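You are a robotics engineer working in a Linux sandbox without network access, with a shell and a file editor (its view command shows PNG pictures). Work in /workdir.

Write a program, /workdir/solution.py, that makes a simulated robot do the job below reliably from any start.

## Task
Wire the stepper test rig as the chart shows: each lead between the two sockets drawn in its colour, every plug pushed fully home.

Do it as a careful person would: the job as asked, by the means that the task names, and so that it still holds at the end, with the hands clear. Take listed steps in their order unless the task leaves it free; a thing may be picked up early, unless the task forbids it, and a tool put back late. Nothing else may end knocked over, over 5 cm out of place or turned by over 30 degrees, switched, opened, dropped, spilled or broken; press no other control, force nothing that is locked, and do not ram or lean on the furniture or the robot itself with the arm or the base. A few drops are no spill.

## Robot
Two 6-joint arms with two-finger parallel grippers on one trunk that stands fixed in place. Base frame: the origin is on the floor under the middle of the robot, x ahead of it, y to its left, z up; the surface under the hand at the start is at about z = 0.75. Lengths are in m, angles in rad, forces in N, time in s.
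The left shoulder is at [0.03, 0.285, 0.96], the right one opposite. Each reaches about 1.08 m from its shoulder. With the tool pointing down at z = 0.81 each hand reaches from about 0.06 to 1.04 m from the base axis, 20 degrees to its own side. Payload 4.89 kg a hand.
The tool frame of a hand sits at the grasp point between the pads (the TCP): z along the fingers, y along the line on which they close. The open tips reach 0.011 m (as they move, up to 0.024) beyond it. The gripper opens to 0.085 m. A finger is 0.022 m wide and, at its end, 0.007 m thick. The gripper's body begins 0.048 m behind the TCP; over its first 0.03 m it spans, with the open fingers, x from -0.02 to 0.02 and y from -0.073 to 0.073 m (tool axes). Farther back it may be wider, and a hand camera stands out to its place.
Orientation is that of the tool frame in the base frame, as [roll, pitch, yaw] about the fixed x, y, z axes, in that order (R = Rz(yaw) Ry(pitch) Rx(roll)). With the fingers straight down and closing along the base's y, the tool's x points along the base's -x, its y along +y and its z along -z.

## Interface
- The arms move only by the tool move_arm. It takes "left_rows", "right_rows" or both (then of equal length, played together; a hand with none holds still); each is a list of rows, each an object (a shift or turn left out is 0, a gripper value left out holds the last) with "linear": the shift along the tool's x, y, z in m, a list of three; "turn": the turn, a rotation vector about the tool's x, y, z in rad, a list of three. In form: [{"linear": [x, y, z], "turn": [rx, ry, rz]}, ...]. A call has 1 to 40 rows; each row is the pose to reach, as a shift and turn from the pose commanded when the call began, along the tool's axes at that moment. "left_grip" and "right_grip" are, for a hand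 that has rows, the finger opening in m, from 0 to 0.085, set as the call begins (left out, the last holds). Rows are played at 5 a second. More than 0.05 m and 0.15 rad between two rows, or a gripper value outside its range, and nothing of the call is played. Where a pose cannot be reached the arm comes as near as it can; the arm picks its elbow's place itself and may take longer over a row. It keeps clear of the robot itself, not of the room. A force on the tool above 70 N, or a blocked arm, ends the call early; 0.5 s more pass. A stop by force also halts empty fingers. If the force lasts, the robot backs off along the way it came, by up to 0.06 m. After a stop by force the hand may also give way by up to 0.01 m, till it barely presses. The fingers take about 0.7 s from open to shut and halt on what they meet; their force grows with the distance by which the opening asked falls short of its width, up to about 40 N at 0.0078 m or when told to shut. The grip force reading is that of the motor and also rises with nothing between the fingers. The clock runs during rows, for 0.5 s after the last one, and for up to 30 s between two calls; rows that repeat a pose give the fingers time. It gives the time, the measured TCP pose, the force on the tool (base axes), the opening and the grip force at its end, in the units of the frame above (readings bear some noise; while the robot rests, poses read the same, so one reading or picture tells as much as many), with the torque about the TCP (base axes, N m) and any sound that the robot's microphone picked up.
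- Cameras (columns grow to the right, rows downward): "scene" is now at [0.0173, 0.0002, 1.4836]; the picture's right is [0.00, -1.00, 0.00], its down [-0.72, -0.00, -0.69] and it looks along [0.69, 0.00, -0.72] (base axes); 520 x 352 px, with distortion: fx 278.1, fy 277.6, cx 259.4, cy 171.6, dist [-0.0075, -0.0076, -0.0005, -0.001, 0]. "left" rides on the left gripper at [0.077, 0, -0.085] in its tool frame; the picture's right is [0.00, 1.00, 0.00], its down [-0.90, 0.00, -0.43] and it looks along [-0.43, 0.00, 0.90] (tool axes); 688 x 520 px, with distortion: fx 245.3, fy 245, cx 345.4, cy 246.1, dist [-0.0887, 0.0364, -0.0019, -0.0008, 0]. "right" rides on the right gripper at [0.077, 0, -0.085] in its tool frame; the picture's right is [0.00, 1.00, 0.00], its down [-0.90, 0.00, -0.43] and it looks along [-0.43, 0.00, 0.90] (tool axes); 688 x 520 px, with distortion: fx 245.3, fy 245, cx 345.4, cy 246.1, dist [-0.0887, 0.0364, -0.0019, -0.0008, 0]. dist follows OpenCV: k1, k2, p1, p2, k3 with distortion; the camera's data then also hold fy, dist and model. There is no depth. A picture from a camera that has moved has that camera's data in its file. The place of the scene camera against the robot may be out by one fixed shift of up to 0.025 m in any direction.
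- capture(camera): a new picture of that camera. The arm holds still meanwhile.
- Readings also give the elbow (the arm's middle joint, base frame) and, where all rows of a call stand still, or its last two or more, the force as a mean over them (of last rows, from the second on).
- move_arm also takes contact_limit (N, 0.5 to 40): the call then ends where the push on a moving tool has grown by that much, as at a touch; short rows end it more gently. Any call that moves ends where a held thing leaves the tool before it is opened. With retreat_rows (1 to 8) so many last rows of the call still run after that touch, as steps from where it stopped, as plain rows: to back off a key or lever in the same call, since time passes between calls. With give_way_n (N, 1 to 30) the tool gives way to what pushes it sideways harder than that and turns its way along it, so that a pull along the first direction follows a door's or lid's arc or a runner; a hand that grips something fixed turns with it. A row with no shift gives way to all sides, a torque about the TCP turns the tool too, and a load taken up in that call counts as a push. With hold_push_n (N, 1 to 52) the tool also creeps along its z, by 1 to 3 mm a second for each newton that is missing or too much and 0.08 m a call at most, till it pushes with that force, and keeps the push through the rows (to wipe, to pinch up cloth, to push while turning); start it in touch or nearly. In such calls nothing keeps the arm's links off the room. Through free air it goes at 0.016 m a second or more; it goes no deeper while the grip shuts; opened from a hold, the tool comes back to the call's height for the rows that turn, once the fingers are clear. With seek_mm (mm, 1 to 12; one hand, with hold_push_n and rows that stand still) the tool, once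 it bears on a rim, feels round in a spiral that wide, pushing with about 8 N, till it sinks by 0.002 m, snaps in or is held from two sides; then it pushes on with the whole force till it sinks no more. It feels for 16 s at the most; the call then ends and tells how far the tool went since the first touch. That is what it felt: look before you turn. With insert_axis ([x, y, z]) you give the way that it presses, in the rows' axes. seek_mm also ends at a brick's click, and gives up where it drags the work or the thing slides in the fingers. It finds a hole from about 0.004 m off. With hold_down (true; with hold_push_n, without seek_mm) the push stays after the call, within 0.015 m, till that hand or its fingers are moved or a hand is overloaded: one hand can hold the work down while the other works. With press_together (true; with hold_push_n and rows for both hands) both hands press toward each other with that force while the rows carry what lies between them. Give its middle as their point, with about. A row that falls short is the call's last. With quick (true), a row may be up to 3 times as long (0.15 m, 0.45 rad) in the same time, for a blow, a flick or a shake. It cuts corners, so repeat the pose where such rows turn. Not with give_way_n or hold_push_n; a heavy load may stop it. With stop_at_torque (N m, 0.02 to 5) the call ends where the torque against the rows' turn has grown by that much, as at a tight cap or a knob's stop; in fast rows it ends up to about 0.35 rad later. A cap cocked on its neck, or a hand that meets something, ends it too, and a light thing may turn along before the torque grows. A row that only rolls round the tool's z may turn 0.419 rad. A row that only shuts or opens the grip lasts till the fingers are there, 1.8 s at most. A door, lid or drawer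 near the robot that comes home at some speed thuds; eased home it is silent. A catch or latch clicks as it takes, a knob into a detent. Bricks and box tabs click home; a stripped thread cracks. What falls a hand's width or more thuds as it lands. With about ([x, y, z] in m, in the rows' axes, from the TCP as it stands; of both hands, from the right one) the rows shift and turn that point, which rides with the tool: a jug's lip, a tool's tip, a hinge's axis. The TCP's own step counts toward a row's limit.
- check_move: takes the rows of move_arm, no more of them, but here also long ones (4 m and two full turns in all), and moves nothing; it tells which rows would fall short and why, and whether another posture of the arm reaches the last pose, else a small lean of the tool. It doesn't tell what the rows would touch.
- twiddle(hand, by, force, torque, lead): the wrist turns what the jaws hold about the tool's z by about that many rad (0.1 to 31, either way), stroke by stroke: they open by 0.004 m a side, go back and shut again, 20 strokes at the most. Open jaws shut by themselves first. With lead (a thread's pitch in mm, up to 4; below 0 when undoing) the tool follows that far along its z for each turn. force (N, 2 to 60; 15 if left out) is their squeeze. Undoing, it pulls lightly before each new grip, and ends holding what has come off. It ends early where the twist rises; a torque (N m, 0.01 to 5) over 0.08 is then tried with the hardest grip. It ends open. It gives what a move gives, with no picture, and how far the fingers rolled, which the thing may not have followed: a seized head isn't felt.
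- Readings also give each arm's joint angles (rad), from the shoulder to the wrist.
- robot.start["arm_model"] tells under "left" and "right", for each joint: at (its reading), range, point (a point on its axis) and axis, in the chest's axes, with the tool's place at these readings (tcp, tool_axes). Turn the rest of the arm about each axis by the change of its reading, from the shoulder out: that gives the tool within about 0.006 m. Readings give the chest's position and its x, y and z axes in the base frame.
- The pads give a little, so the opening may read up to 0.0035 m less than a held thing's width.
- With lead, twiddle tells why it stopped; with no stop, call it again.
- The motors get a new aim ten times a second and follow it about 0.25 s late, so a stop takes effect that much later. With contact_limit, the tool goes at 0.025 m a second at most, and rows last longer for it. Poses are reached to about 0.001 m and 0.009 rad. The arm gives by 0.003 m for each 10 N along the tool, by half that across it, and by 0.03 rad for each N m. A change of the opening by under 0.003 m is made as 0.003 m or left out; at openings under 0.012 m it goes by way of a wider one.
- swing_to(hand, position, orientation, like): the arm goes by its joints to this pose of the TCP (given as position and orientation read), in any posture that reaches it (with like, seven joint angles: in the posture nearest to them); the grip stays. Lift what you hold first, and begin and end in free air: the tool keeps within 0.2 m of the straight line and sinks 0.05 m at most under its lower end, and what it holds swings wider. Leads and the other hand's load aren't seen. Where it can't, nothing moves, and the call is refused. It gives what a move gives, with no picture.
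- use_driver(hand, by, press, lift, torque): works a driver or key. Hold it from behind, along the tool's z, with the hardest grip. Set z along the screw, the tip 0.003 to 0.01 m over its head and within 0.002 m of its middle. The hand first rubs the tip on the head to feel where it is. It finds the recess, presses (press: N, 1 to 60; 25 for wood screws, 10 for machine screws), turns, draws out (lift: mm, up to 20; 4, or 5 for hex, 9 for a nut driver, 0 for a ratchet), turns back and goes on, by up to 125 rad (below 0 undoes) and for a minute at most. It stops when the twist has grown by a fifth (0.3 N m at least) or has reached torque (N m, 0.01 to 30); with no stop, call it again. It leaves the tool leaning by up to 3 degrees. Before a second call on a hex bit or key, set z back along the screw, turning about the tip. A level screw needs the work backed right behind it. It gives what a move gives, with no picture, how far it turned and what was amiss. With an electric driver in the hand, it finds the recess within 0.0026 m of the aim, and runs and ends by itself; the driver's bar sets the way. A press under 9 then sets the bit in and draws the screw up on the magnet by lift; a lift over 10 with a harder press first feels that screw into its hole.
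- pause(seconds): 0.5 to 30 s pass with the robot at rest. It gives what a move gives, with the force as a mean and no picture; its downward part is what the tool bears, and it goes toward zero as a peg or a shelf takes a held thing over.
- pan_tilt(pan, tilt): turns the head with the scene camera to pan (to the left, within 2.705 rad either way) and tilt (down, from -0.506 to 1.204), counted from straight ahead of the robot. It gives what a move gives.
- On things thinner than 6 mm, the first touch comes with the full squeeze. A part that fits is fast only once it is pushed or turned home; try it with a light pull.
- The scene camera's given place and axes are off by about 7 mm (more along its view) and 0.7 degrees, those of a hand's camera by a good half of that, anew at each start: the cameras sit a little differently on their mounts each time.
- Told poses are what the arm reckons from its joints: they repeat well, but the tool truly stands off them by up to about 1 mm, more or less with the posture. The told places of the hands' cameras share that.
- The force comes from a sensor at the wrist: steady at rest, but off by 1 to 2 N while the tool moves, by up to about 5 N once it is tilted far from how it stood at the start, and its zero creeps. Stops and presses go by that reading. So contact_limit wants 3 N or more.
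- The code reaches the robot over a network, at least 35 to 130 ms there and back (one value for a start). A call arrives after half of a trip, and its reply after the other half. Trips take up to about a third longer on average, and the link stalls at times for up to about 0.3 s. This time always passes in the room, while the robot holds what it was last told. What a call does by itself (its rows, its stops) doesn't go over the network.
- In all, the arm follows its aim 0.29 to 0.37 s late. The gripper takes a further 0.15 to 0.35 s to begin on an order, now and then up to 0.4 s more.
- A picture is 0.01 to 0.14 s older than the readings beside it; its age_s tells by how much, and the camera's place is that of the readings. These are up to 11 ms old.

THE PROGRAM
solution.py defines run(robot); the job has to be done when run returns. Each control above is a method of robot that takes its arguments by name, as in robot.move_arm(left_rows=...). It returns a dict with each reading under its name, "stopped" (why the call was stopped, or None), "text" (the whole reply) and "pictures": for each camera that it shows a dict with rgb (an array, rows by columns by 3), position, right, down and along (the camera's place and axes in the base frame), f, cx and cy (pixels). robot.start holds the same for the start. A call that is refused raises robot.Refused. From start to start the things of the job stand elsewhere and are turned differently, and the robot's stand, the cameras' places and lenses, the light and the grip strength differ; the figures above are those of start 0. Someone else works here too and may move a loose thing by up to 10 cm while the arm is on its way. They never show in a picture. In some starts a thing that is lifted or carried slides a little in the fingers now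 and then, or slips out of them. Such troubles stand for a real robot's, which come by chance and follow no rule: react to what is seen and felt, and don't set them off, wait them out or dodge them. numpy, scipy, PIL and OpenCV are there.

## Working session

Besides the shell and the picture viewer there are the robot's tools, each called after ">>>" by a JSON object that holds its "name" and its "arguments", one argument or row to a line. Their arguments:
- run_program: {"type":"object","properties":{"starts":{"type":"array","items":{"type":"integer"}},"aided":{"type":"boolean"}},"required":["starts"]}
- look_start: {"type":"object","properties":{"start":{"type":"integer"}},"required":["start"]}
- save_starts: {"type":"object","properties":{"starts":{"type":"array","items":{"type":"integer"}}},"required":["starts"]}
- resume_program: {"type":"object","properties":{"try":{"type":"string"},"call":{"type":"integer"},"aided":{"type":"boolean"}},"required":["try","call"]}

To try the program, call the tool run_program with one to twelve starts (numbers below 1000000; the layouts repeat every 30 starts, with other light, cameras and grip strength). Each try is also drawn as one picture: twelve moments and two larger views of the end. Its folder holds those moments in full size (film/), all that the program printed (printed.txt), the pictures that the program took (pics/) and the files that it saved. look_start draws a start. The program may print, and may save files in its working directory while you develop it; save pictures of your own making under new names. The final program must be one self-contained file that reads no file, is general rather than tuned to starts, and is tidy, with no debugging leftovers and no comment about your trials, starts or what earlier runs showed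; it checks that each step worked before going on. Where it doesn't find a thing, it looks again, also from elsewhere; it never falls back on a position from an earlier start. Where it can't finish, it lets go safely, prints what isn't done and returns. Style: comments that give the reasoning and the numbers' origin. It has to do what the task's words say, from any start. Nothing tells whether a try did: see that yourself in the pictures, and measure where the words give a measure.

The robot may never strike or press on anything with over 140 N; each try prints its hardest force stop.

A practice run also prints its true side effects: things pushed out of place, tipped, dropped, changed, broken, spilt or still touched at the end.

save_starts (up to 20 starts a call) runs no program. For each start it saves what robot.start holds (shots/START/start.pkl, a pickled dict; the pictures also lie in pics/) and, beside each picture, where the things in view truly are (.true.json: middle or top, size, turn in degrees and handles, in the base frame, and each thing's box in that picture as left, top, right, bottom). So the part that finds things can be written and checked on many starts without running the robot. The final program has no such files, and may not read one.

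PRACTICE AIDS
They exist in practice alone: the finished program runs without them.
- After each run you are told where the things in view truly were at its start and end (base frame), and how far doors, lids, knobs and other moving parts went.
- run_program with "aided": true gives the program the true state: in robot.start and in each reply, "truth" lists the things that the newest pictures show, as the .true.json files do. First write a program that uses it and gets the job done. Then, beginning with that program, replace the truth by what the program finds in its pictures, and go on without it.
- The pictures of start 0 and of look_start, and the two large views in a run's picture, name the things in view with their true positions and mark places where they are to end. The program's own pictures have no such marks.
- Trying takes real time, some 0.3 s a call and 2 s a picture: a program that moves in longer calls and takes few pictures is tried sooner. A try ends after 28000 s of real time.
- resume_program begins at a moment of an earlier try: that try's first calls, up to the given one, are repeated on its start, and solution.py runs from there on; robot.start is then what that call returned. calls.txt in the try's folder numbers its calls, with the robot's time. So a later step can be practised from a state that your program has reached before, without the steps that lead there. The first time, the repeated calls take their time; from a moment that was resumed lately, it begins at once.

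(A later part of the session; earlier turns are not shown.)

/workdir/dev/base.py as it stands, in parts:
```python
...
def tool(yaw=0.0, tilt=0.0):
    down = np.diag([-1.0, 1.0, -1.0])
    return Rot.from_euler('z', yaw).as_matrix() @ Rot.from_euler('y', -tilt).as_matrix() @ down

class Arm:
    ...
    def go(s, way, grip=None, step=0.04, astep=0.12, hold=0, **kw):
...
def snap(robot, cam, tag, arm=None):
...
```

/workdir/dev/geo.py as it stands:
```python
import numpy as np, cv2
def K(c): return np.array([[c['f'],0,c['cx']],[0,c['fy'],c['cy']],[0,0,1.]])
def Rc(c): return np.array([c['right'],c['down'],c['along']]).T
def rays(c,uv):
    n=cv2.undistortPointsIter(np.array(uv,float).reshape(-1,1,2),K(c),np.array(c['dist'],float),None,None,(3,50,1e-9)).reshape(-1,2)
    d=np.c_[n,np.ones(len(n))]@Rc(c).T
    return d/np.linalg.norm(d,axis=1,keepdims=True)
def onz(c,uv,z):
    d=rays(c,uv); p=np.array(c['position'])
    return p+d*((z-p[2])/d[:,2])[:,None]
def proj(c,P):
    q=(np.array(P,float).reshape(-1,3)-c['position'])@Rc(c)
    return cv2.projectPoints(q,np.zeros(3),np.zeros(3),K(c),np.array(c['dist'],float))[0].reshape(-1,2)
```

>>> {"name": "run_program", "arguments": {
  "starts": [0],
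  "aided": true
}}

```text
start 0: the program ran to its end; ended at 31 s after 24 calls; force stops 0; side effects: none; picture: runs/004_start0/film.png
truly, at the start (base frame, m): test lead middle [0.567, 0.053, 0.759]; banana plug middle [0.69, 0.072, 0.762], turned -91.0 degrees; banana plug middle [0.689, 0.03, 0.762], turned -91.0 degrees; test lead middle [0.565, -0.115, 0.759]; banana plug middle [0.687, -0.096, 0.762], turned -91.0 degrees; banana plug middle [0.686, -0.138, 0.762], turned -91.0 degrees; test lead middle [0.562, -0.283, 0.759]; banana plug middle [0.684, -0.264, 0.762], turned -91.0 degrees; banana plug middle [0.684, -0.306, 0.762], turned -91.0 degrees; test lead middle [0.56, -0.367, 0.759]; banana plug middle [0.683, -0.348, 0.762], turned -91.0 degrees; banana plug middle [0.682, -0.39, 0.762], turned -91.0 degrees; test lead middle [0.569, 0.137, 0.759]; banana plug middle [0.691, 0.156, 0.762], turned -91.0 degrees; banana plug middle [0.691, 0.114, 0.762], turned -91.0 degrees; test lead middle [0.566, -0.031, 0.759]
truly, at the end (base frame, m): test lead middle [0.567, 0.053, 0.759]; banana plug middle [0.69, 0.072, 0.762], turned -91.0 degrees; banana plug middle [0.689, 0.03, 0.762], turned -91.0 degrees; test lead middle [0.652, 0.039, 0.772]; banana plug middle [0.782, 0.14, 0.8], turned -89.0 degrees; banana plug middle [0.69, -0.136, 0.762], turned -150.0 degrees; test lead middle [0.562, -0.283, 0.759]; banana plug middle [0.684, -0.264, 0.762], turned -91.0 degrees; banana plug middle [0.684, -0.306, 0.762], turned -91.0 degrees; test lead middle [0.56, -0.367, 0.759]; banana plug middle [0.683, -0.348, 0.762], turned -91.0 degrees; banana plug middle [0.682, -0.39, 0.762], turned -91.0 degrees; test lead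 middle [0.569, 0.137, 0.759]; banana plug middle [0.691, 0.156, 0.762], turned -91.0 degrees; banana plug middle [0.691, 0.114, 0.762], turned -91.0 degrees; test lead middle [0.566, -0.031, 0.759]
pre t 6.5 p [ 0.6733 -0.0957  0.7936] F [-1.4  0.  -0.1] w 0.0281 0.1 stop None []
STOP stopped in row 9 (right hand): the force on the tool changed by as much as was asked; the commanded pose now lies on the row's line, as far along as the tool got
touch t 8.8 p [ 0.6733 -0.0958  0.7817] F [-0.9  0.4  0.4] w 0.0281 0.1 stop stopped in row 9 (right hand): the force on the tool changed by as much as was asked; the commanded pose now lies on the row's line, as far along as the tool got ["stopped in row 9 (right hand): the force on the tool changed by as much as was asked; the commanded pose now lies on the row's line, as far along as the tool got"]
up t 9.8 p [ 0.673  -0.0959  0.7838] F [-1.1  0.2 -0.8] w 0.0281 0.0 stop None []
grip t 11.3 p [ 0.6731 -0.0959  0.7839] F [-1.   0.2 -0.6] w 0.0122 39.7 stop None []
off [-0.0374  0.0001  0.0219]
lift t 12.6 p [ 0.6729 -0.097   0.8636] F [-1.3  0.1 -1.1] w 0.0122 39.7 stop None []
near t 16.1 p [0.7459 0.1403 0.8186] F [-1.5  0.3 -0.5] w 0.0122 39.4 stop None []
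STOP stopped in row 8 (right hand): the force on the tool changed by as much as was asked; the commanded pose now lies on the row's line, as far along as the tool got
touch t 18.7 p [0.7552 0.14   0.8184] F [-2.2  0.4 -0.9] w 0.0122 39.3 stop stopped in row 8 (right hand): the force on the tool changed by as much as was asked; the commanded pose now lies on the row's line, as far along as the tool got ["stopped in row 8 (right hand): the force on the tool changed by as much as was asked; the commanded pose now lies on the row's line, as far along as the tool got"]
STOP stopped in row 3 (right hand): it sank and bears again, or is held from two sides; the commanded pose is now the measured one
seek t 25.5 p [0.7693 0.1408 0.8229] F [-4.1  0.8 -1. ] w 0.0122 40.1 stop stopped in row 3 (right hand): it sank and bears again, or is held from two sides; the commanded pose is now the measured one ['the right tool went since the first touch: [0.014, 0.0003, 0.0048]', 'stopped in row 3 (right hand): it sank and bears again, or is held from two sides; the commanded pose is now the measured one']
open t 27.3 p [0.7696 0.1407 0.8227] F [-1.4  0.6 -0.5] w 0.0258 0.0 stop None []
away t 28.4 p [0.7566 0.1412 0.8704] F [-0.9  0.4 -0.9] w 0.0258 0.1 stop None []
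```

```bash
cd /workdir; cat > dev/mont.py <<'EOF'
import sys,pickle,cv2,numpy as np
def mont(ims,out,cols=3,w=560):
    o=[]
    for im,t in ims:
        h=int(w*520/688); im=cv2.resize(np.ascontiguousarray(im),(w,h),interpolation=cv2.INTER_AREA)
        cv2.putText(im,t,(4,h-8),0,0.7,(0,255,255),2); o.append(im)
    while len(o)%cols: o.append(np.zeros_like(o[0]))
    cv2.imwrite(out,np.vstack([np.hstack(o[i:i+cols]) for i in range(0,len(o),cols)]))
if __name__=='__main__':
    S=pickle.load(open(sys.argv[1]+'/snaps.pkl','rb'))
    idx=eval(sys.argv[2]) if len(sys.argv)>2 else range(len(S))
    mont([(S[i]['rgb'][:,:,::-1],f"{i} {S[i]['tag']}") for i in idx],'v/a.png',*map(int,sys.argv[3:]))
EOF
python3 dev/mont.py runs/004_start0
```

```text
(no output)
```

View /workdir/v/a.png

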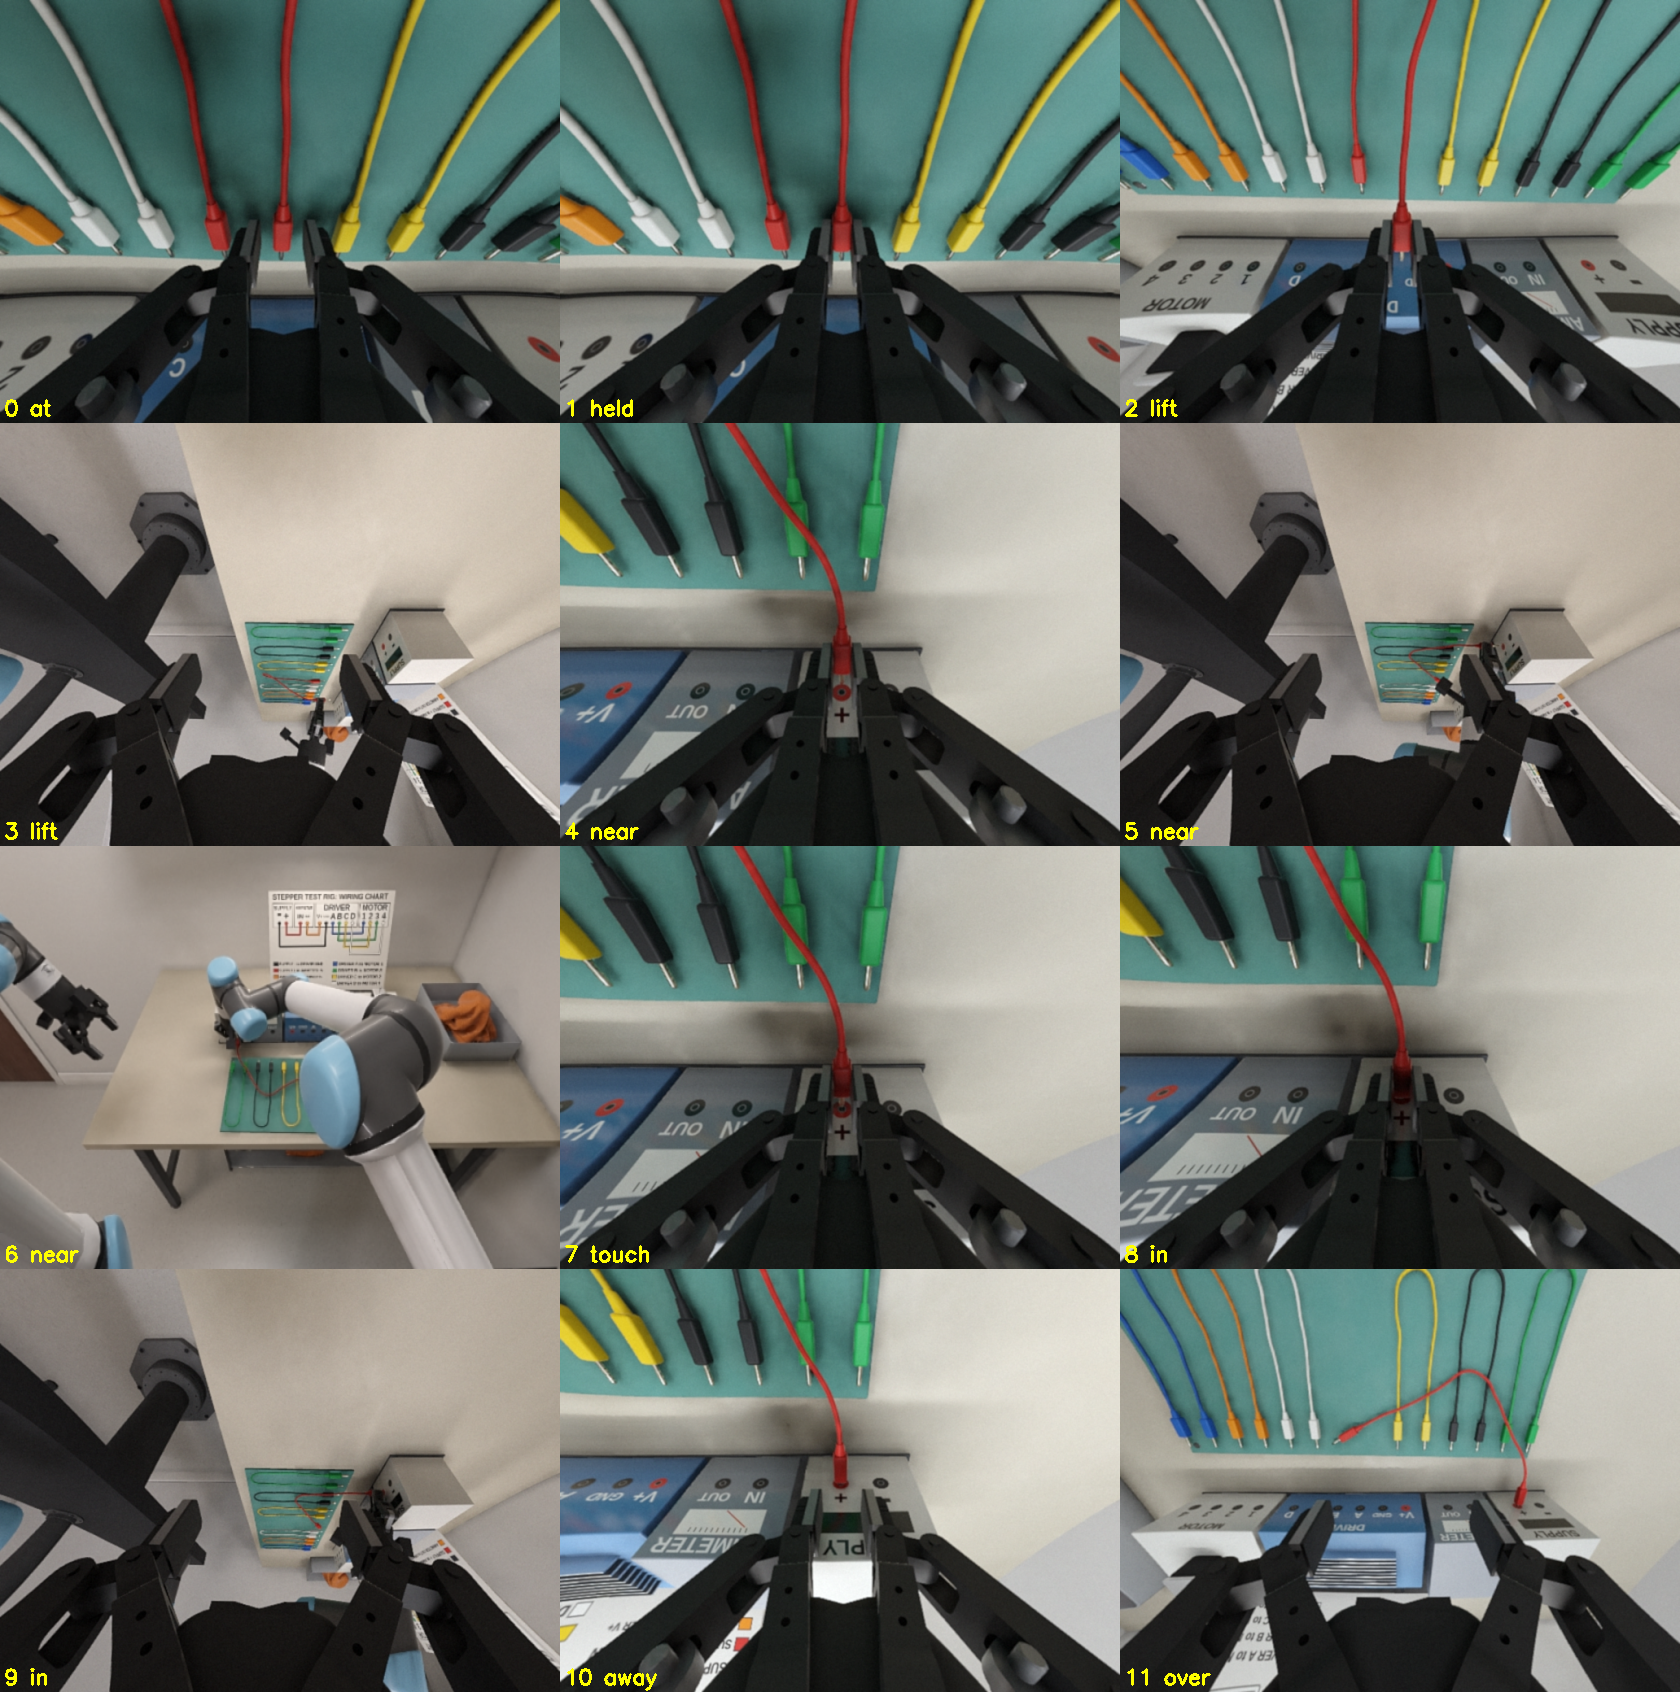

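View /workdir/runs/004_start0/film.png

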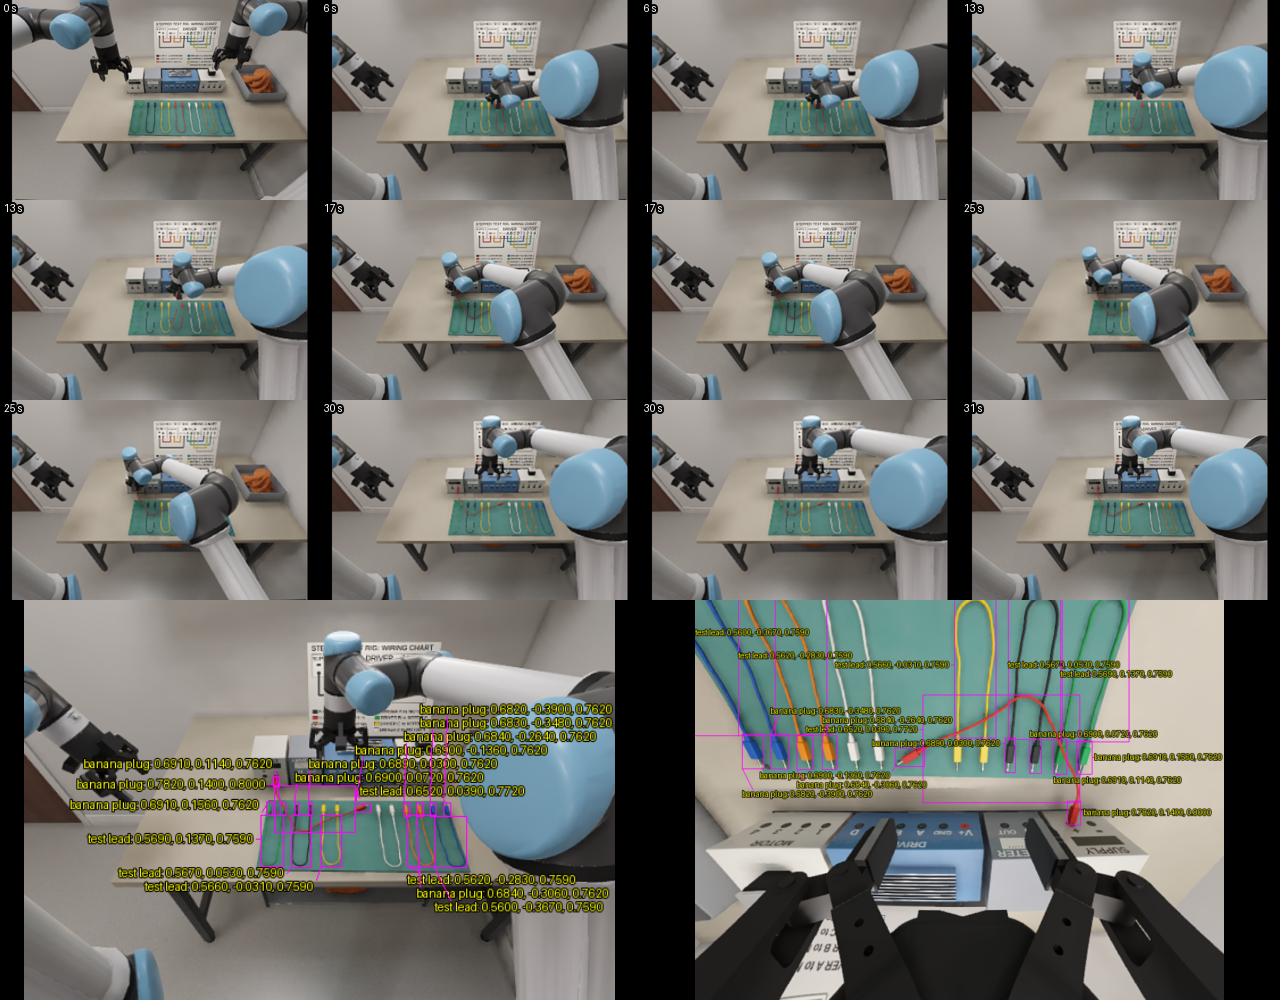

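```bash
cd /workdir; python3 -c "
import sys; sys.path.insert(0,'dev')
from geo import *; import pickle
s=pickle.load(open('shots/0/start.pkl','rb'))['pictures']
print(onz(s['left'],[[335,141],[336,276],[335,123],[568,124],[318,149]],0.754))
print(onz(s['right'],[[279,94],[286,243],[279,78],[5,66],[300,100]],0.754))
"
cat dev/base.py > solution.py; cat >> solution.py <<'EOF'
def st(tag, R, r):
    print(tag, 't', r['time_s'], 'p', R.p, 'F', R.F, 'w', R.w, [l[:60] for l in r['text'].split('\n') if not l.startswith(('left','right','chest','head','time'))])
def over(robot,R,y,tag):
    R.go([(R.cp+[0,0,0.06],R.cR),([0.66,y,0.99],tool())],grip=0.085 if R.p[2]>0.85 else None)
    r=snap(robot,'right',tag,R)
    return r
def run(robot):
    L, R = Arm(robot,'left'), Arm(robot,'right')
    L.go([([0.45,0.55,1.1],tool())])
    T=tool()
    # hook pull of blue
    x,y=0.51,-0.367
    R.go([([x,y,0.85],T),([x,y,0.79],T)],grip=0.014)
    r=R.go([([x,y,0.77],T)],step=0.002,contact_limit=4); st('touch',R,r)
    z=R.p[2]+0.001
    R.go([([x,y,z],T)])
    r=R.go([([x-0.12,y,z],T)],step=0.01); st('pulled',R,r)
    over(robot,R,-0.25,'hook')
    # plugs of white moved back one by one
    t=np.radians(15); T=tool(0,t)
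    for y in (-0.18,-0.222):
        g=np.array([0.671,y,0.783])
        R.go([(g+[0,0,0.08],T),(g,T)],grip=0.026,step=0.02)
        R.go([(g,T)],grip=0)
        r=R.go([(g+[0,0,0.004],T),(g+[-0.11,0,0.004],T),(g+[-0.11,0,0.0],T)],step=0.01); st('back',R,r)
        R.go([(R.cp,T)],grip=0.026)
        over(robot,R,-0.2,'plugback')
    # force profile with the black plug
    g=np.array([0.676,0.072,0.783])
    R.go([(g+[0,0,0.08],T),(g,T)],grip=0.026,step=0.02)
    R.go([(g,T)],grip=0)
    p=np.array([0.755,0.1765,0.8218])
    R.go([(g+[0,0,0.07],T),(p+[-0.04,0,0.02],T),(p+[-0.004,0,0],T)],step=0.025)
    for i in range(14):
        r=R.go([(p+[0.002*i,0,0],T)],hold=1); st('push',R,r)
        print([t['centre'] for t in snap(robot,'right','push',R)['truth'] if t['name']=='banana plug' and t['centre'][2]>0.78]) if i in(8,13) else None
        if abs(R.F[0])>40: break
    q=R.cp.copy()
    for i in range(1,12):
        r=R.go([(q-[0.002*i,0,0],T)],hold=1); st('pull',R,r)
    # drag it low across the others
    r=R.go([([0.70,0.176,0.83],T),([0.62,0.09,0.83],T),([0.62,0.09,0.79],T),([0.62,-0.03,0.79],T)],step=0.015); st('drag',R,r)
    snap(robot,'right','drag',R)
    R.go([(R.cp,T)],grip=0.026)
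    over(robot,R,0.0,'drag')
EOF
```

```text
[[0.46945139 0.16191496 0.754     ]
 [0.72367001 0.15954824 0.754     ]
 [0.44285253 0.16233548 0.754     ]
 [0.43850816 0.53820859 0.754     ]
 [0.48159262 0.13410083 0.754     ]]
[[ 0.46809221 -0.39607792  0.754     ]
 [ 0.71558783 -0.40894659  0.754     ]
 [ 0.44717101 -0.39400758  0.754     ]
 [ 0.44261977 -0.77521467  0.754     ]
 [ 0.47658567 -0.36483184  0.754     ]]
```

>>> {"name": "run_program", "arguments": {
  "starts": [0]
}}

```text
start 0: the program crashed; ended at 57 s after 32 calls; force stops 0; side effects: rig lead black a is still touched; picture: runs/005_start0/film.png
truly, at the start (base frame, m): test lead middle [0.567, 0.053, 0.759]; banana plug middle [0.69, 0.072, 0.762], turned -91.0 degrees; banana plug middle [0.689, 0.03, 0.762], turned -91.0 degrees; test lead middle [0.565, -0.115, 0.759]; banana plug middle [0.687, -0.096, 0.762], turned -91.0 degrees; banana plug middle [0.686, -0.138, 0.762], turned -91.0 degrees; test lead middle [0.562, -0.283, 0.759]; banana plug middle [0.684, -0.264, 0.762], turned -91.0 degrees; banana plug middle [0.684, -0.306, 0.762], turned -91.0 degrees; test lead middle [0.56, -0.367, 0.759]; banana plug middle [0.683, -0.348, 0.762], turned -91.0 degrees; banana plug middle [0.682, -0.39, 0.762], turned -91.0 degrees; test lead middle [0.569, 0.137, 0.759]; banana plug middle [0.691, 0.156, 0.762], turned -91.0 degrees; banana plug middle [0.691, 0.114, 0.762], turned -91.0 degrees; test lead middle [0.566, -0.031, 0.759]
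truly, at the end (base frame, m): test lead middle [0.634, 0.149, 0.771]; banana plug middle [0.781, 0.179, 0.8], turned -90.0 degrees; banana plug middle [0.692, 0.025, 0.762], turned -127.0 degrees; test lead middle [0.565, -0.115, 0.759]; banana plug middle [0.687, -0.096, 0.762], turned -91.0 degrees; banana plug middle [0.686, -0.138, 0.762], turned -91.0 degrees; test lead middle [0.562, -0.284, 0.759]; banana plug middle [0.684, -0.264, 0.762], turned -91.0 degrees; banana plug middle [0.684, -0.306, 0.762], turned -91.0 degrees; test lead middle [0.455, -0.368, 0.754]; banana plug middle [0.579, -0.348, 0.762], turned -89.0 degrees; banana plug middle [0.575, -0.391, 0.762], turned -90.0 degrees; test lead middle [0.569, 0.137, 0.759]; banana plug middle [0.691, 0.156, 0.762], turned -91.0 degrees; banana plug middle [0.691, 0.114, 0.762], turned -91.0 degrees; test lead middle [0.566, -0.031, 0.759]
STOP stopped in row 8 (right hand): the force on the tool changed by as much as was asked; the commanded pose now lies on the row's line, as far along as the tool got
touch t 7.5 p [ 0.5101 -0.3674  0.7804] F [ 0.8 -0.5  0.5] w 0.0144 ['stopped in row 8 (right hand): the force on the tool changed']
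pulled t 11.5 p [ 0.3902 -0.3668  0.7808] F [ 1.1 -0.3  0.2] w 0.0144 []
back t 22.4 p [ 0.5604 -0.18    0.7826] F [-1.7  0.2  1.3] w 0.0122 []
back t 33.8 p [ 0.5605 -0.2219  0.7829] F [-1.   0.3 -0.2] w 0.0122 []
push t 47.6 p [0.7551 0.1768 0.8203] F [-1.8  0.2 -0.6] w 0.0122 []
push t 48.7 p [0.7562 0.1772 0.8204] F [-4.2  2.6 -0.3] w 0.0122 []
push t 49.9 p [0.7576 0.1782 0.8207] F [-5.1  4.7 -1. ] w 0.0122 []
push t 51.0 p [0.7597 0.1783 0.8208] F [-6.1  4.4 -1.6] w 0.0122 []
push t 52.1 p [0.761  0.1781 0.8211] F [-7.6  4.3 -1. ] w 0.0122 []
push t 53.3 p [0.764  0.1783 0.8208] F [-4.5  5.1 -1.5] w 0.0122 []
push t 54.4 p [0.7655 0.1786 0.8207] F [-4.3  5.3 -1. ] w 0.0122 []
push t 55.6 p [0.7665 0.1787 0.8209] F [-8.7  4.1 -0.5] w 0.0122 []
push t 56.7 p [0.7679 0.1786 0.8209] F [-12.8   3.1  -0.5] w 0.0122 []
Traceback (most recent call last):
  File "solution.py", line 82, in run
    print([t['centre'] for t in snap(robot,'right','push',R)['truth'] if t['name']=='banana plug' and t['centre'][2]>0.78]) if i in(8,13) else None
                                ~~~~~~~~~~~~~~~~~~~~~~~~~~~~^^^^^^^^^
KeyError: 'truth'
```

```bash
cd /workdir; python3 dev/mont.py runs/005_start0 "range(3)" 3 520; cat dev/base.py > solution.py; cat >> solution.py <<'EOF'
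def st(tag, R, r):
    print(tag, 't', r['time_s'], 'p', R.p, 'F', R.F, 'w', R.w, [l[:60] for l in r['text'].split('\n') if not l.startswith(('left','right','chest','head','time'))])
def over(robot,R,y,tag):
    R.go([(R.cp+[0,0,0.06],R.cR),([0.66,y,0.99],tool())],grip=0.085 if R.p[2]>0.85 else None)
    r=snap(robot,'right',tag,R)
    return r
def run(robot):
    R = Arm(robot,'right')
    T=tool(0,np.radians(15)); p=np.array([0.755,0.1765,0.8218]); R.cp=p+[0.016,0,0]; R.cR=T
    for i in range(9,15):
        r=R.go([(p+[0.002*i,0,0],T)],hold=1); st('push',R,r)
        print([t['centre'] for t in snap(robot,'right','push',R)['truth'] if t['name']=='banana plug' and t['centre'][2]>0.78]) if i in(9,12) else None
        if abs(R.F[0])>40: break
    q=R.cp.copy()
    for i in range(2,11):
        r=R.go([(q-[0.003*i,0,0],T)],hold=1); st('pull',R,r)
    r=R.go([([0.70,0.176,0.83],T),([0.62,0.09,0.83],T),([0.62,0.09,0.79],T),([0.62,-0.05,0.79],T)],step=0.015); st('drag',R,r)
    snap(robot,'right','drag',R)
    R.go([(R.cp,T)],grip=0.026)
    over(robot,R,0.0,'drag')
EOF
tail -3 runs/005_start0/calls.txt
```

```text
30 55.6 s move_arm
31 56.7 s move_arm
32 56.8 s capture
```

View /workdir/v/a.png

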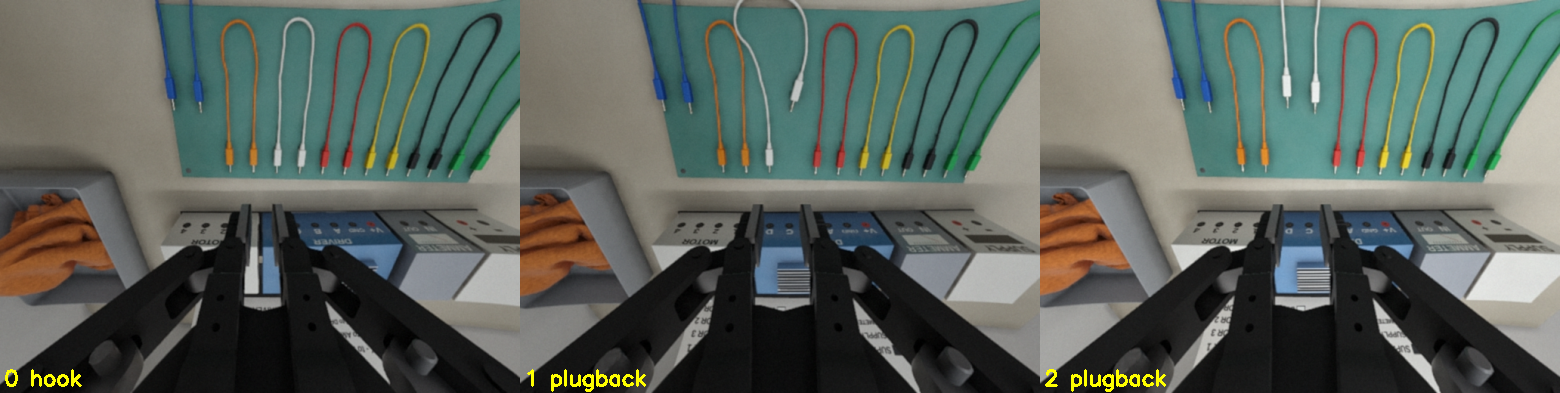

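>>> {"name": "resume_program", "arguments": {
  "try": "runs/005_start0",
  "call": 31,
  "aided": true
}}

```text
start 0: the program ran to its end; ended at 83 s after 22 calls; force stops 0; side effects: none; picture: runs/006_start0/film.png
truly, at the start (base frame, m): test lead middle [0.567, 0.053, 0.759]; banana plug middle [0.69, 0.072, 0.762], turned -91.0 degrees; banana plug middle [0.689, 0.03, 0.762], turned -91.0 degrees; test lead middle [0.565, -0.115, 0.759]; banana plug middle [0.687, -0.096, 0.762], turned -91.0 degrees; banana plug middle [0.686, -0.138, 0.762], turned -91.0 degrees; test lead middle [0.562, -0.283, 0.759]; banana plug middle [0.684, -0.264, 0.762], turned -91.0 degrees; banana plug middle [0.684, -0.306, 0.762], turned -91.0 degrees; test lead middle [0.56, -0.367, 0.759]; banana plug middle [0.683, -0.348, 0.762], turned -91.0 degrees; banana plug middle [0.682, -0.39, 0.762], turned -91.0 degrees; test lead middle [0.569, 0.137, 0.759]; banana plug middle [0.691, 0.156, 0.762], turned -91.0 degrees; banana plug middle [0.691, 0.114, 0.762], turned -91.0 degrees; test lead middle [0.566, -0.031, 0.759]
truly, at the end (base frame, m): test lead middle [0.572, 0.016, 0.759]; banana plug middle [0.641, -0.057, 0.762], turned -116.0 degrees; banana plug middle [0.674, -0.066, 0.762], turned -121.0 degrees; test lead middle [0.565, -0.116, 0.759]; banana plug middle [0.686, -0.11, 0.762], turned -101.0 degrees; banana plug middle [0.686, -0.138, 0.762], turned -91.0 degrees; test lead middle [0.562, -0.284, 0.759]; banana plug middle [0.684, -0.264, 0.762], turned -91.0 degrees; banana plug middle [0.684, -0.306, 0.762], turned -91.0 degrees; test lead middle [0.455, -0.368, 0.754]; banana plug middle [0.579, -0.348, 0.762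], turned -89.0 degrees; banana plug middle [0.575, -0.391, 0.762], turned -90.0 degrees; test lead middle [0.569, 0.137, 0.759]; banana plug middle [0.691, 0.156, 0.762], turned -91.0 degrees; banana plug middle [0.691, 0.114, 0.762], turned -91.0 degrees; test lead middle [0.567, -0.047, 0.759]
push t 57.9 p [0.7682 0.1786 0.8211] F [-14.4   3.1  -0.2] w 0.0122 []
[[0.781, 0.179, 0.8]]
push t 59.1 p [0.7724 0.1786 0.8209] F [-9.1  4.2 -0.8] w 0.0122 ['heard: snap']
push t 60.2 p [0.7728 0.1787 0.8209] F [-14.9   2.4   0.2] w 0.0122 []
push t 61.4 p [0.7728 0.1787 0.821 ] F [-19.1   1.1   0.8] w 0.0122 []
[[0.786, 0.179, 0.8]]
push t 62.6 p [0.7729 0.1788 0.8211] F [-24.7  -0.3   2. ] w 0.0122 []
push t 63.8 p [0.7749 0.1789 0.8208] F [-25.2   0.4   1.4] w 0.0122 []
pull t 64.9 p [0.7746 0.1786 0.8204] F [-5.9  7.6 -1.3] w 0.0122 []
pull t 66.0 p [0.7745 0.1786 0.8203] F [-0.9  6.8 -1.8] w 0.0122 []
pull t 67.2 p [0.7738 0.1785 0.8204] F [ 6.5  8.3 -3.2] w 0.0122 []
pull t 68.3 p [0.7677 0.1786 0.8206] F [ 0.5  6.6 -2. ] w 0.0122 []
pull t 69.4 p [0.7656 0.1784 0.8203] F [ 2.   6.2 -1.7] w 0.0122 []
pull t 70.5 p [0.7612 0.1783 0.8204] F [-1.5  5.1 -2.1] w 0.0122 ['heard: pop']
pull t 71.7 p [0.7588 0.1778 0.8208] F [-2.8  3.2 -0.6] w 0.0122 []
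pull t 72.8 p [0.7562 0.1764 0.8209] F [-0.9  0.5 -0.7] w 0.0122 []
pull t 73.9 p [0.7531 0.1764 0.8207] F [-1.3  0.7 -0.9] w 0.0122 []
drag t 79.6 p [ 0.6195 -0.0499  0.7899] F [-1.1  2.3  1.6] w 0.0122 []
```

```bash
cd /workdir; python3 dev/mont.py runs/006_start0 "range(4)" 2 688
```

```text
(no output)
```

View /workdir/v/a.png

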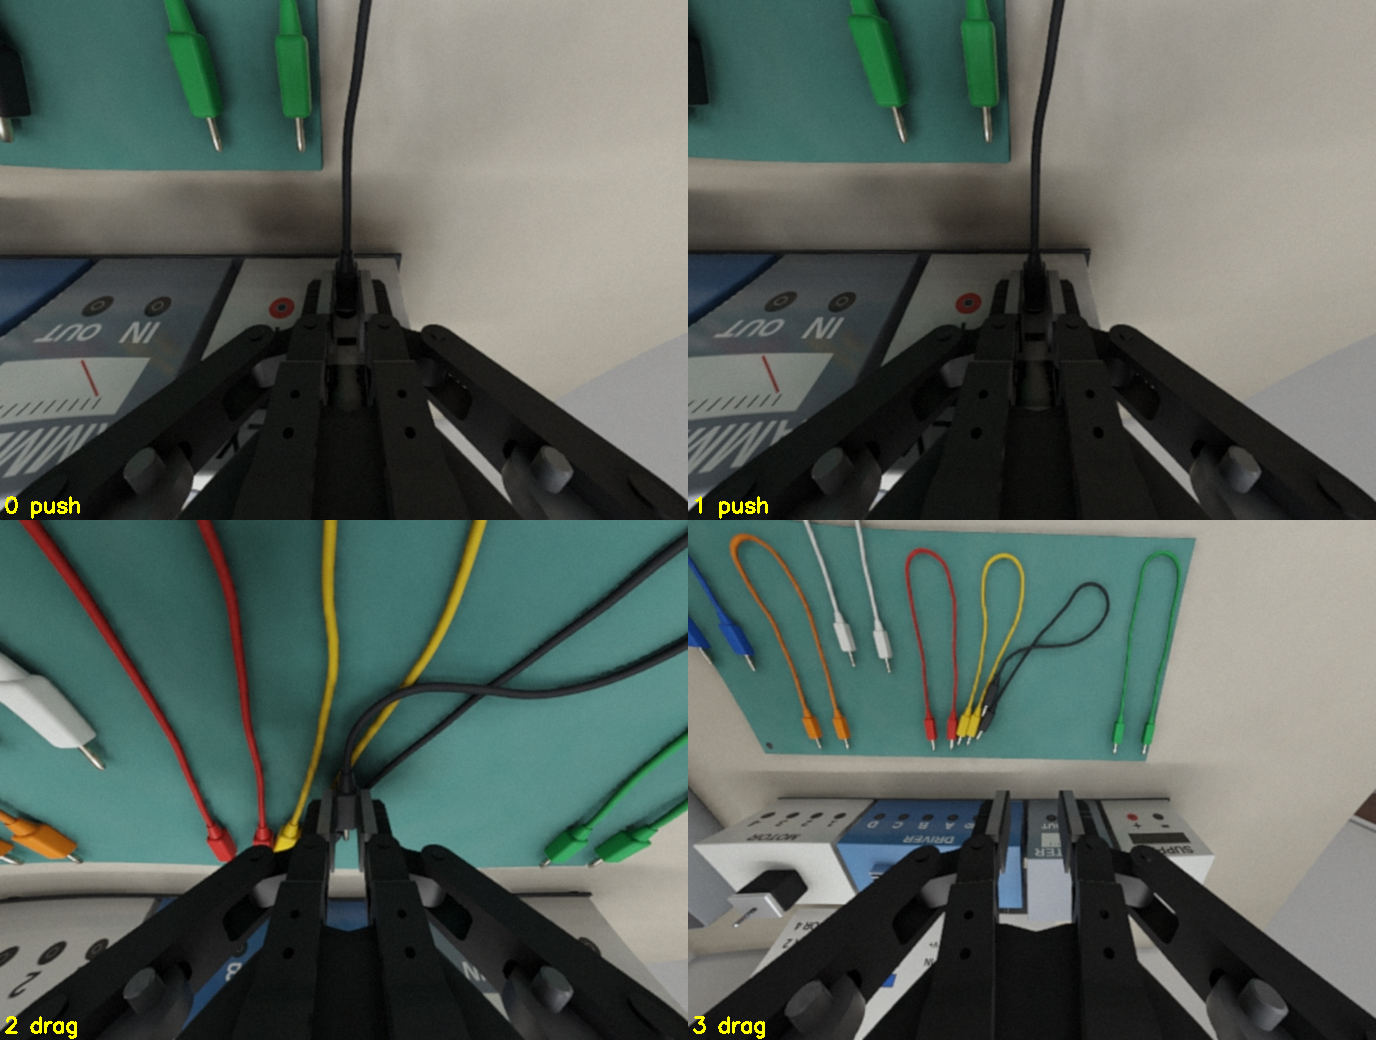

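```bash
cd /workdir; cat > dev/t2.py <<'EOF'
import sys; sys.path.insert(0,'dev')
from geo import *; import pickle, json
S=[s for s in pickle.load(open('runs/003_start0/snaps.pkl','rb')) if s['cam']!='scene']
sc=pickle.load(open('shots/0/start.pkl','rb'))['pictures']['scene']
def tri(obs):
    A=np.zeros((3,3)); b=np.zeros(3)
    for c,uv in obs:
        d=rays(c,[uv])[0]; M=np.eye(3)-np.outer(d,d); A+=M; b+=M@c['position']
    return np.linalg.solve(A,b)
print(tri([(S[7],(418,297)),(S[2],(548,490)),(S[0],(548,490))][::2]))
print(tri([(S[7],(208,297)),(S[2],(173,488))]))
print(tri([(S[7],(418,297)),(sc,(266,64.2))]),tri([(S[7],(208,297)),(sc,(356.4,64))]),tri([(S[7],(455,346)),(sc,(249.6,37))]))
for s in range(30):
    c=pickle.load(open(f'shots/{s}/start.pkl','rb'))['pictures']['scene']
    im=cv2.GaussianBlur(c['rgb'].astype(np.float32),(0,0),1.0)+4
    r,g,b=im.transpose(2,0,1)
    m=((g>1.22*r)&(b>1.08*r)&(b<1.1*g)).astype(np.uint8)
    m=cv2.morphologyEx(m,cv2.MORPH_CLOSE,np.ones((7,7)))
    n,lab,st,_=cv2.connectedComponentsWithStats(m)
    k=1+np.argmax(st[1:,4]); v,u=np.nonzero(lab==k)
    P=onz(c,np.c_[u,v],0.756)[:,:2]
    lo,hi=np.percentile(P,0.5,0),np.percentile(P,99.5,0)
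    t=json.load(open(f'shots/{s}/pics/000_scene.true.json'))
    q=np.array([x['centre'] for x in t['things'] if x['name']=='banana plug']); mid=(q.min(0)+q.max(0))/2
    print(s,(hi-lo).round(3),((lo+hi)/2-mid[:2]).round(3),np.median(im[lab==k],0).round(), end=' | ' if s%2==0 else '\n')
EOF
python3 dev/t2.py
```

```text
[1.16163671 0.00726497 1.04374998]
[ 1.04411409 -0.36546459  1.03208305]
[ 1.01075257 -0.02729445  1.02610573] [ 1.00342392 -0.34704052  1.02908459] [1.04320565 0.03535285 1.1076628 ]
0 [0.245 0.545] [-0.119  0.003] [ 94. 130. 118.] | 1 [0.25  0.553] [-0.108 -0.008] [ 88. 129. 119.]
2 [0.241 0.537] [-0.113  0.027] [ 94. 133. 122.] | 3 [0.249 0.556] [-0.093  0.004] [ 99. 136. 122.]
4 [0.239 0.536] [-0.111  0.025] [ 80. 117. 106.] | 5 [1.584 2.189] [ 0.749 -1.951] [134. 173. 187.]
6 [0.247 0.547] [-0.097 -0.018] [124. 170. 156.] | 7 [0.25  0.556] [-0.096 -0.013] [ 99. 142. 129.]
8 [0.246 0.548] [-0.103  0.003] [117. 161. 150.] | 9 [0.248 0.542] [-0.112  0.022] [ 82. 117. 106.]
10 [0.245 0.542] [-0.104  0.001] [111. 151. 134.] | 11 [0.248 0.546] [-0.086 -0.006] [ 90. 127. 114.]
12 [0.249 0.555] [-0.079 -0.014] [ 89. 129. 118.] | 13 [0.263 0.544] [-0.104  0.014] [ 80. 120. 109.]
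14 [0.246 0.544] [-0.106  0.003] [106. 150. 134.] | 15 [0.255 0.558] [-0.073 -0.013] [112. 161. 154.]
16 [0.257 0.559] [-0.09   0.006] [ 91. 132. 119.] | 17 [0.252 0.56 ] [-0.108 -0.023] [ 96. 136. 127.]
18 [0.248 0.54 ] [-0.104  0.001] [105. 144. 132.] | 19 [0.252 0.551] [-0.098  0.02 ] [ 91. 135. 126.]
20 [0.244 0.545] [-0.1  -0.01] [ 96. 136. 123.] | 21 [0.247 0.543] [-0.087  0.017] [ 93. 136. 126.]
22 [0.247 0.55 ] [-0.096  0.007] [127. 172. 153.] | 23 [0.257 0.56 ] [-0.069 -0.012] [ 98. 143. 126.]
24 [0.244 0.547] [-0.112  0.005] [ 79. 113.  98.] | 25 [0.244 0.549] [-0.108 -0.011] [116. 157. 144.]
26 [0.245 0.543] [-0.096  0.011] [104. 141. 125.] | 27 [0.246 0.547] [-0.106  0.027] [ 91. 126. 115.]
28 [0.248 0.549] [-0.085 -0.016] [ 97. 136. 122.] | 29 [0.247 0.549] [-0.084  0.015] [ 92. 129. 112.]
```

```bash
cd /workdir; cat dev/base.py dev/geo.py > solution.py; cat >> solution.py <<'EOF'
def find_mat(c):
    im=cv2.GaussianBlur(c['rgb'].astype(np.float32),(0,0),1.0)+4
    r,g,b=im.transpose(2,0,1)
    m=((g>1.22*r)&(b>1.08*r)&(b<1.03*g)).astype(np.uint8)
    m=cv2.morphologyEx(m,cv2.MORPH_CLOSE,np.ones((7,7)))
    n,lab,st,_=cv2.connectedComponentsWithStats(m)
    for k in 1+np.argsort(-st[1:,4]):
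        v,u=np.nonzero(lab==k)
        P=onz(c,np.c_[u,v],0.756)[:,:2]
        lo,hi=np.percentile(P,0.5,0),np.percentile(P,99.5,0)
        if np.all(abs(hi-lo-[0.25,0.55])<0.06): return (lo+hi)/2
MOUNT=np.array([0.077,0,-0.085])
def aim(target,yaw,tilt,dist,lead=12):
    T=tool(np.radians(yaw),np.radians(tilt))
    a=np.radians(25.5-lead)
    d=T@[-np.sin(a),0,np.cos(a)]
    return np.array(target)-dist*d-T@MOUNT,T
def run(robot):
    L, R = Arm(robot,'left'), Arm(robot,'right')
    M=find_mat(robot.start['pictures']['scene']); print(M)
    L.go([([0.40,0.62,1.12],tool())],step=0.048)
    def look(pose,tag):
        r=R.go([pose],step=0.048,astep=0.14,hold=1); print(tag,r['time_s'],(R.p-R.cp).round(4),R.p)
        snap(robot,'right',tag,R)
    look(aim([M[0]+0.41,M[1],1.03],0,48,0.29,8),'chart')
    look(([M[0]+0.05,M[1],0.99],tool()),'over')
    S=np.array([M[0]+0.2,M[1],0.8])
    look(aim(S+[0,-0.17,0],35,20,0.22),'c1')
    look(aim(S+[0,-0.13,0],-35,20,0.22),'c2')
    look(aim(S+[0,0,0],0,42,0.22),'c3')
    look(aim(S+[0,0.15,0],35,20,0.22),'c4')
    look(aim(S+[0,0.0,0],0,5,0.22,0),'c5')
    for y in (0.2,0,-0.2):
        look(([M[0]+0.07,M[1]+y,0.87],tool()),'mat')
    for y in (-0.2,0.03,0.2):
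        look(([M[0]+0.075,M[1]+y,0.825],tool(0,np.radians(15))),'hover')
    T=tool(0,np.radians(15))
    for dy in (0.33,-0.33):
        p=np.array([M[0]+0.19,M[1]+dy,0.82]); rows=[{'linear':(R.cR.T@(p-R.cp)).tolist(),'turn':[0,0,0]}]
        print(robot.check_move(right_rows=rows))
EOF
```

```text
(no output)
```

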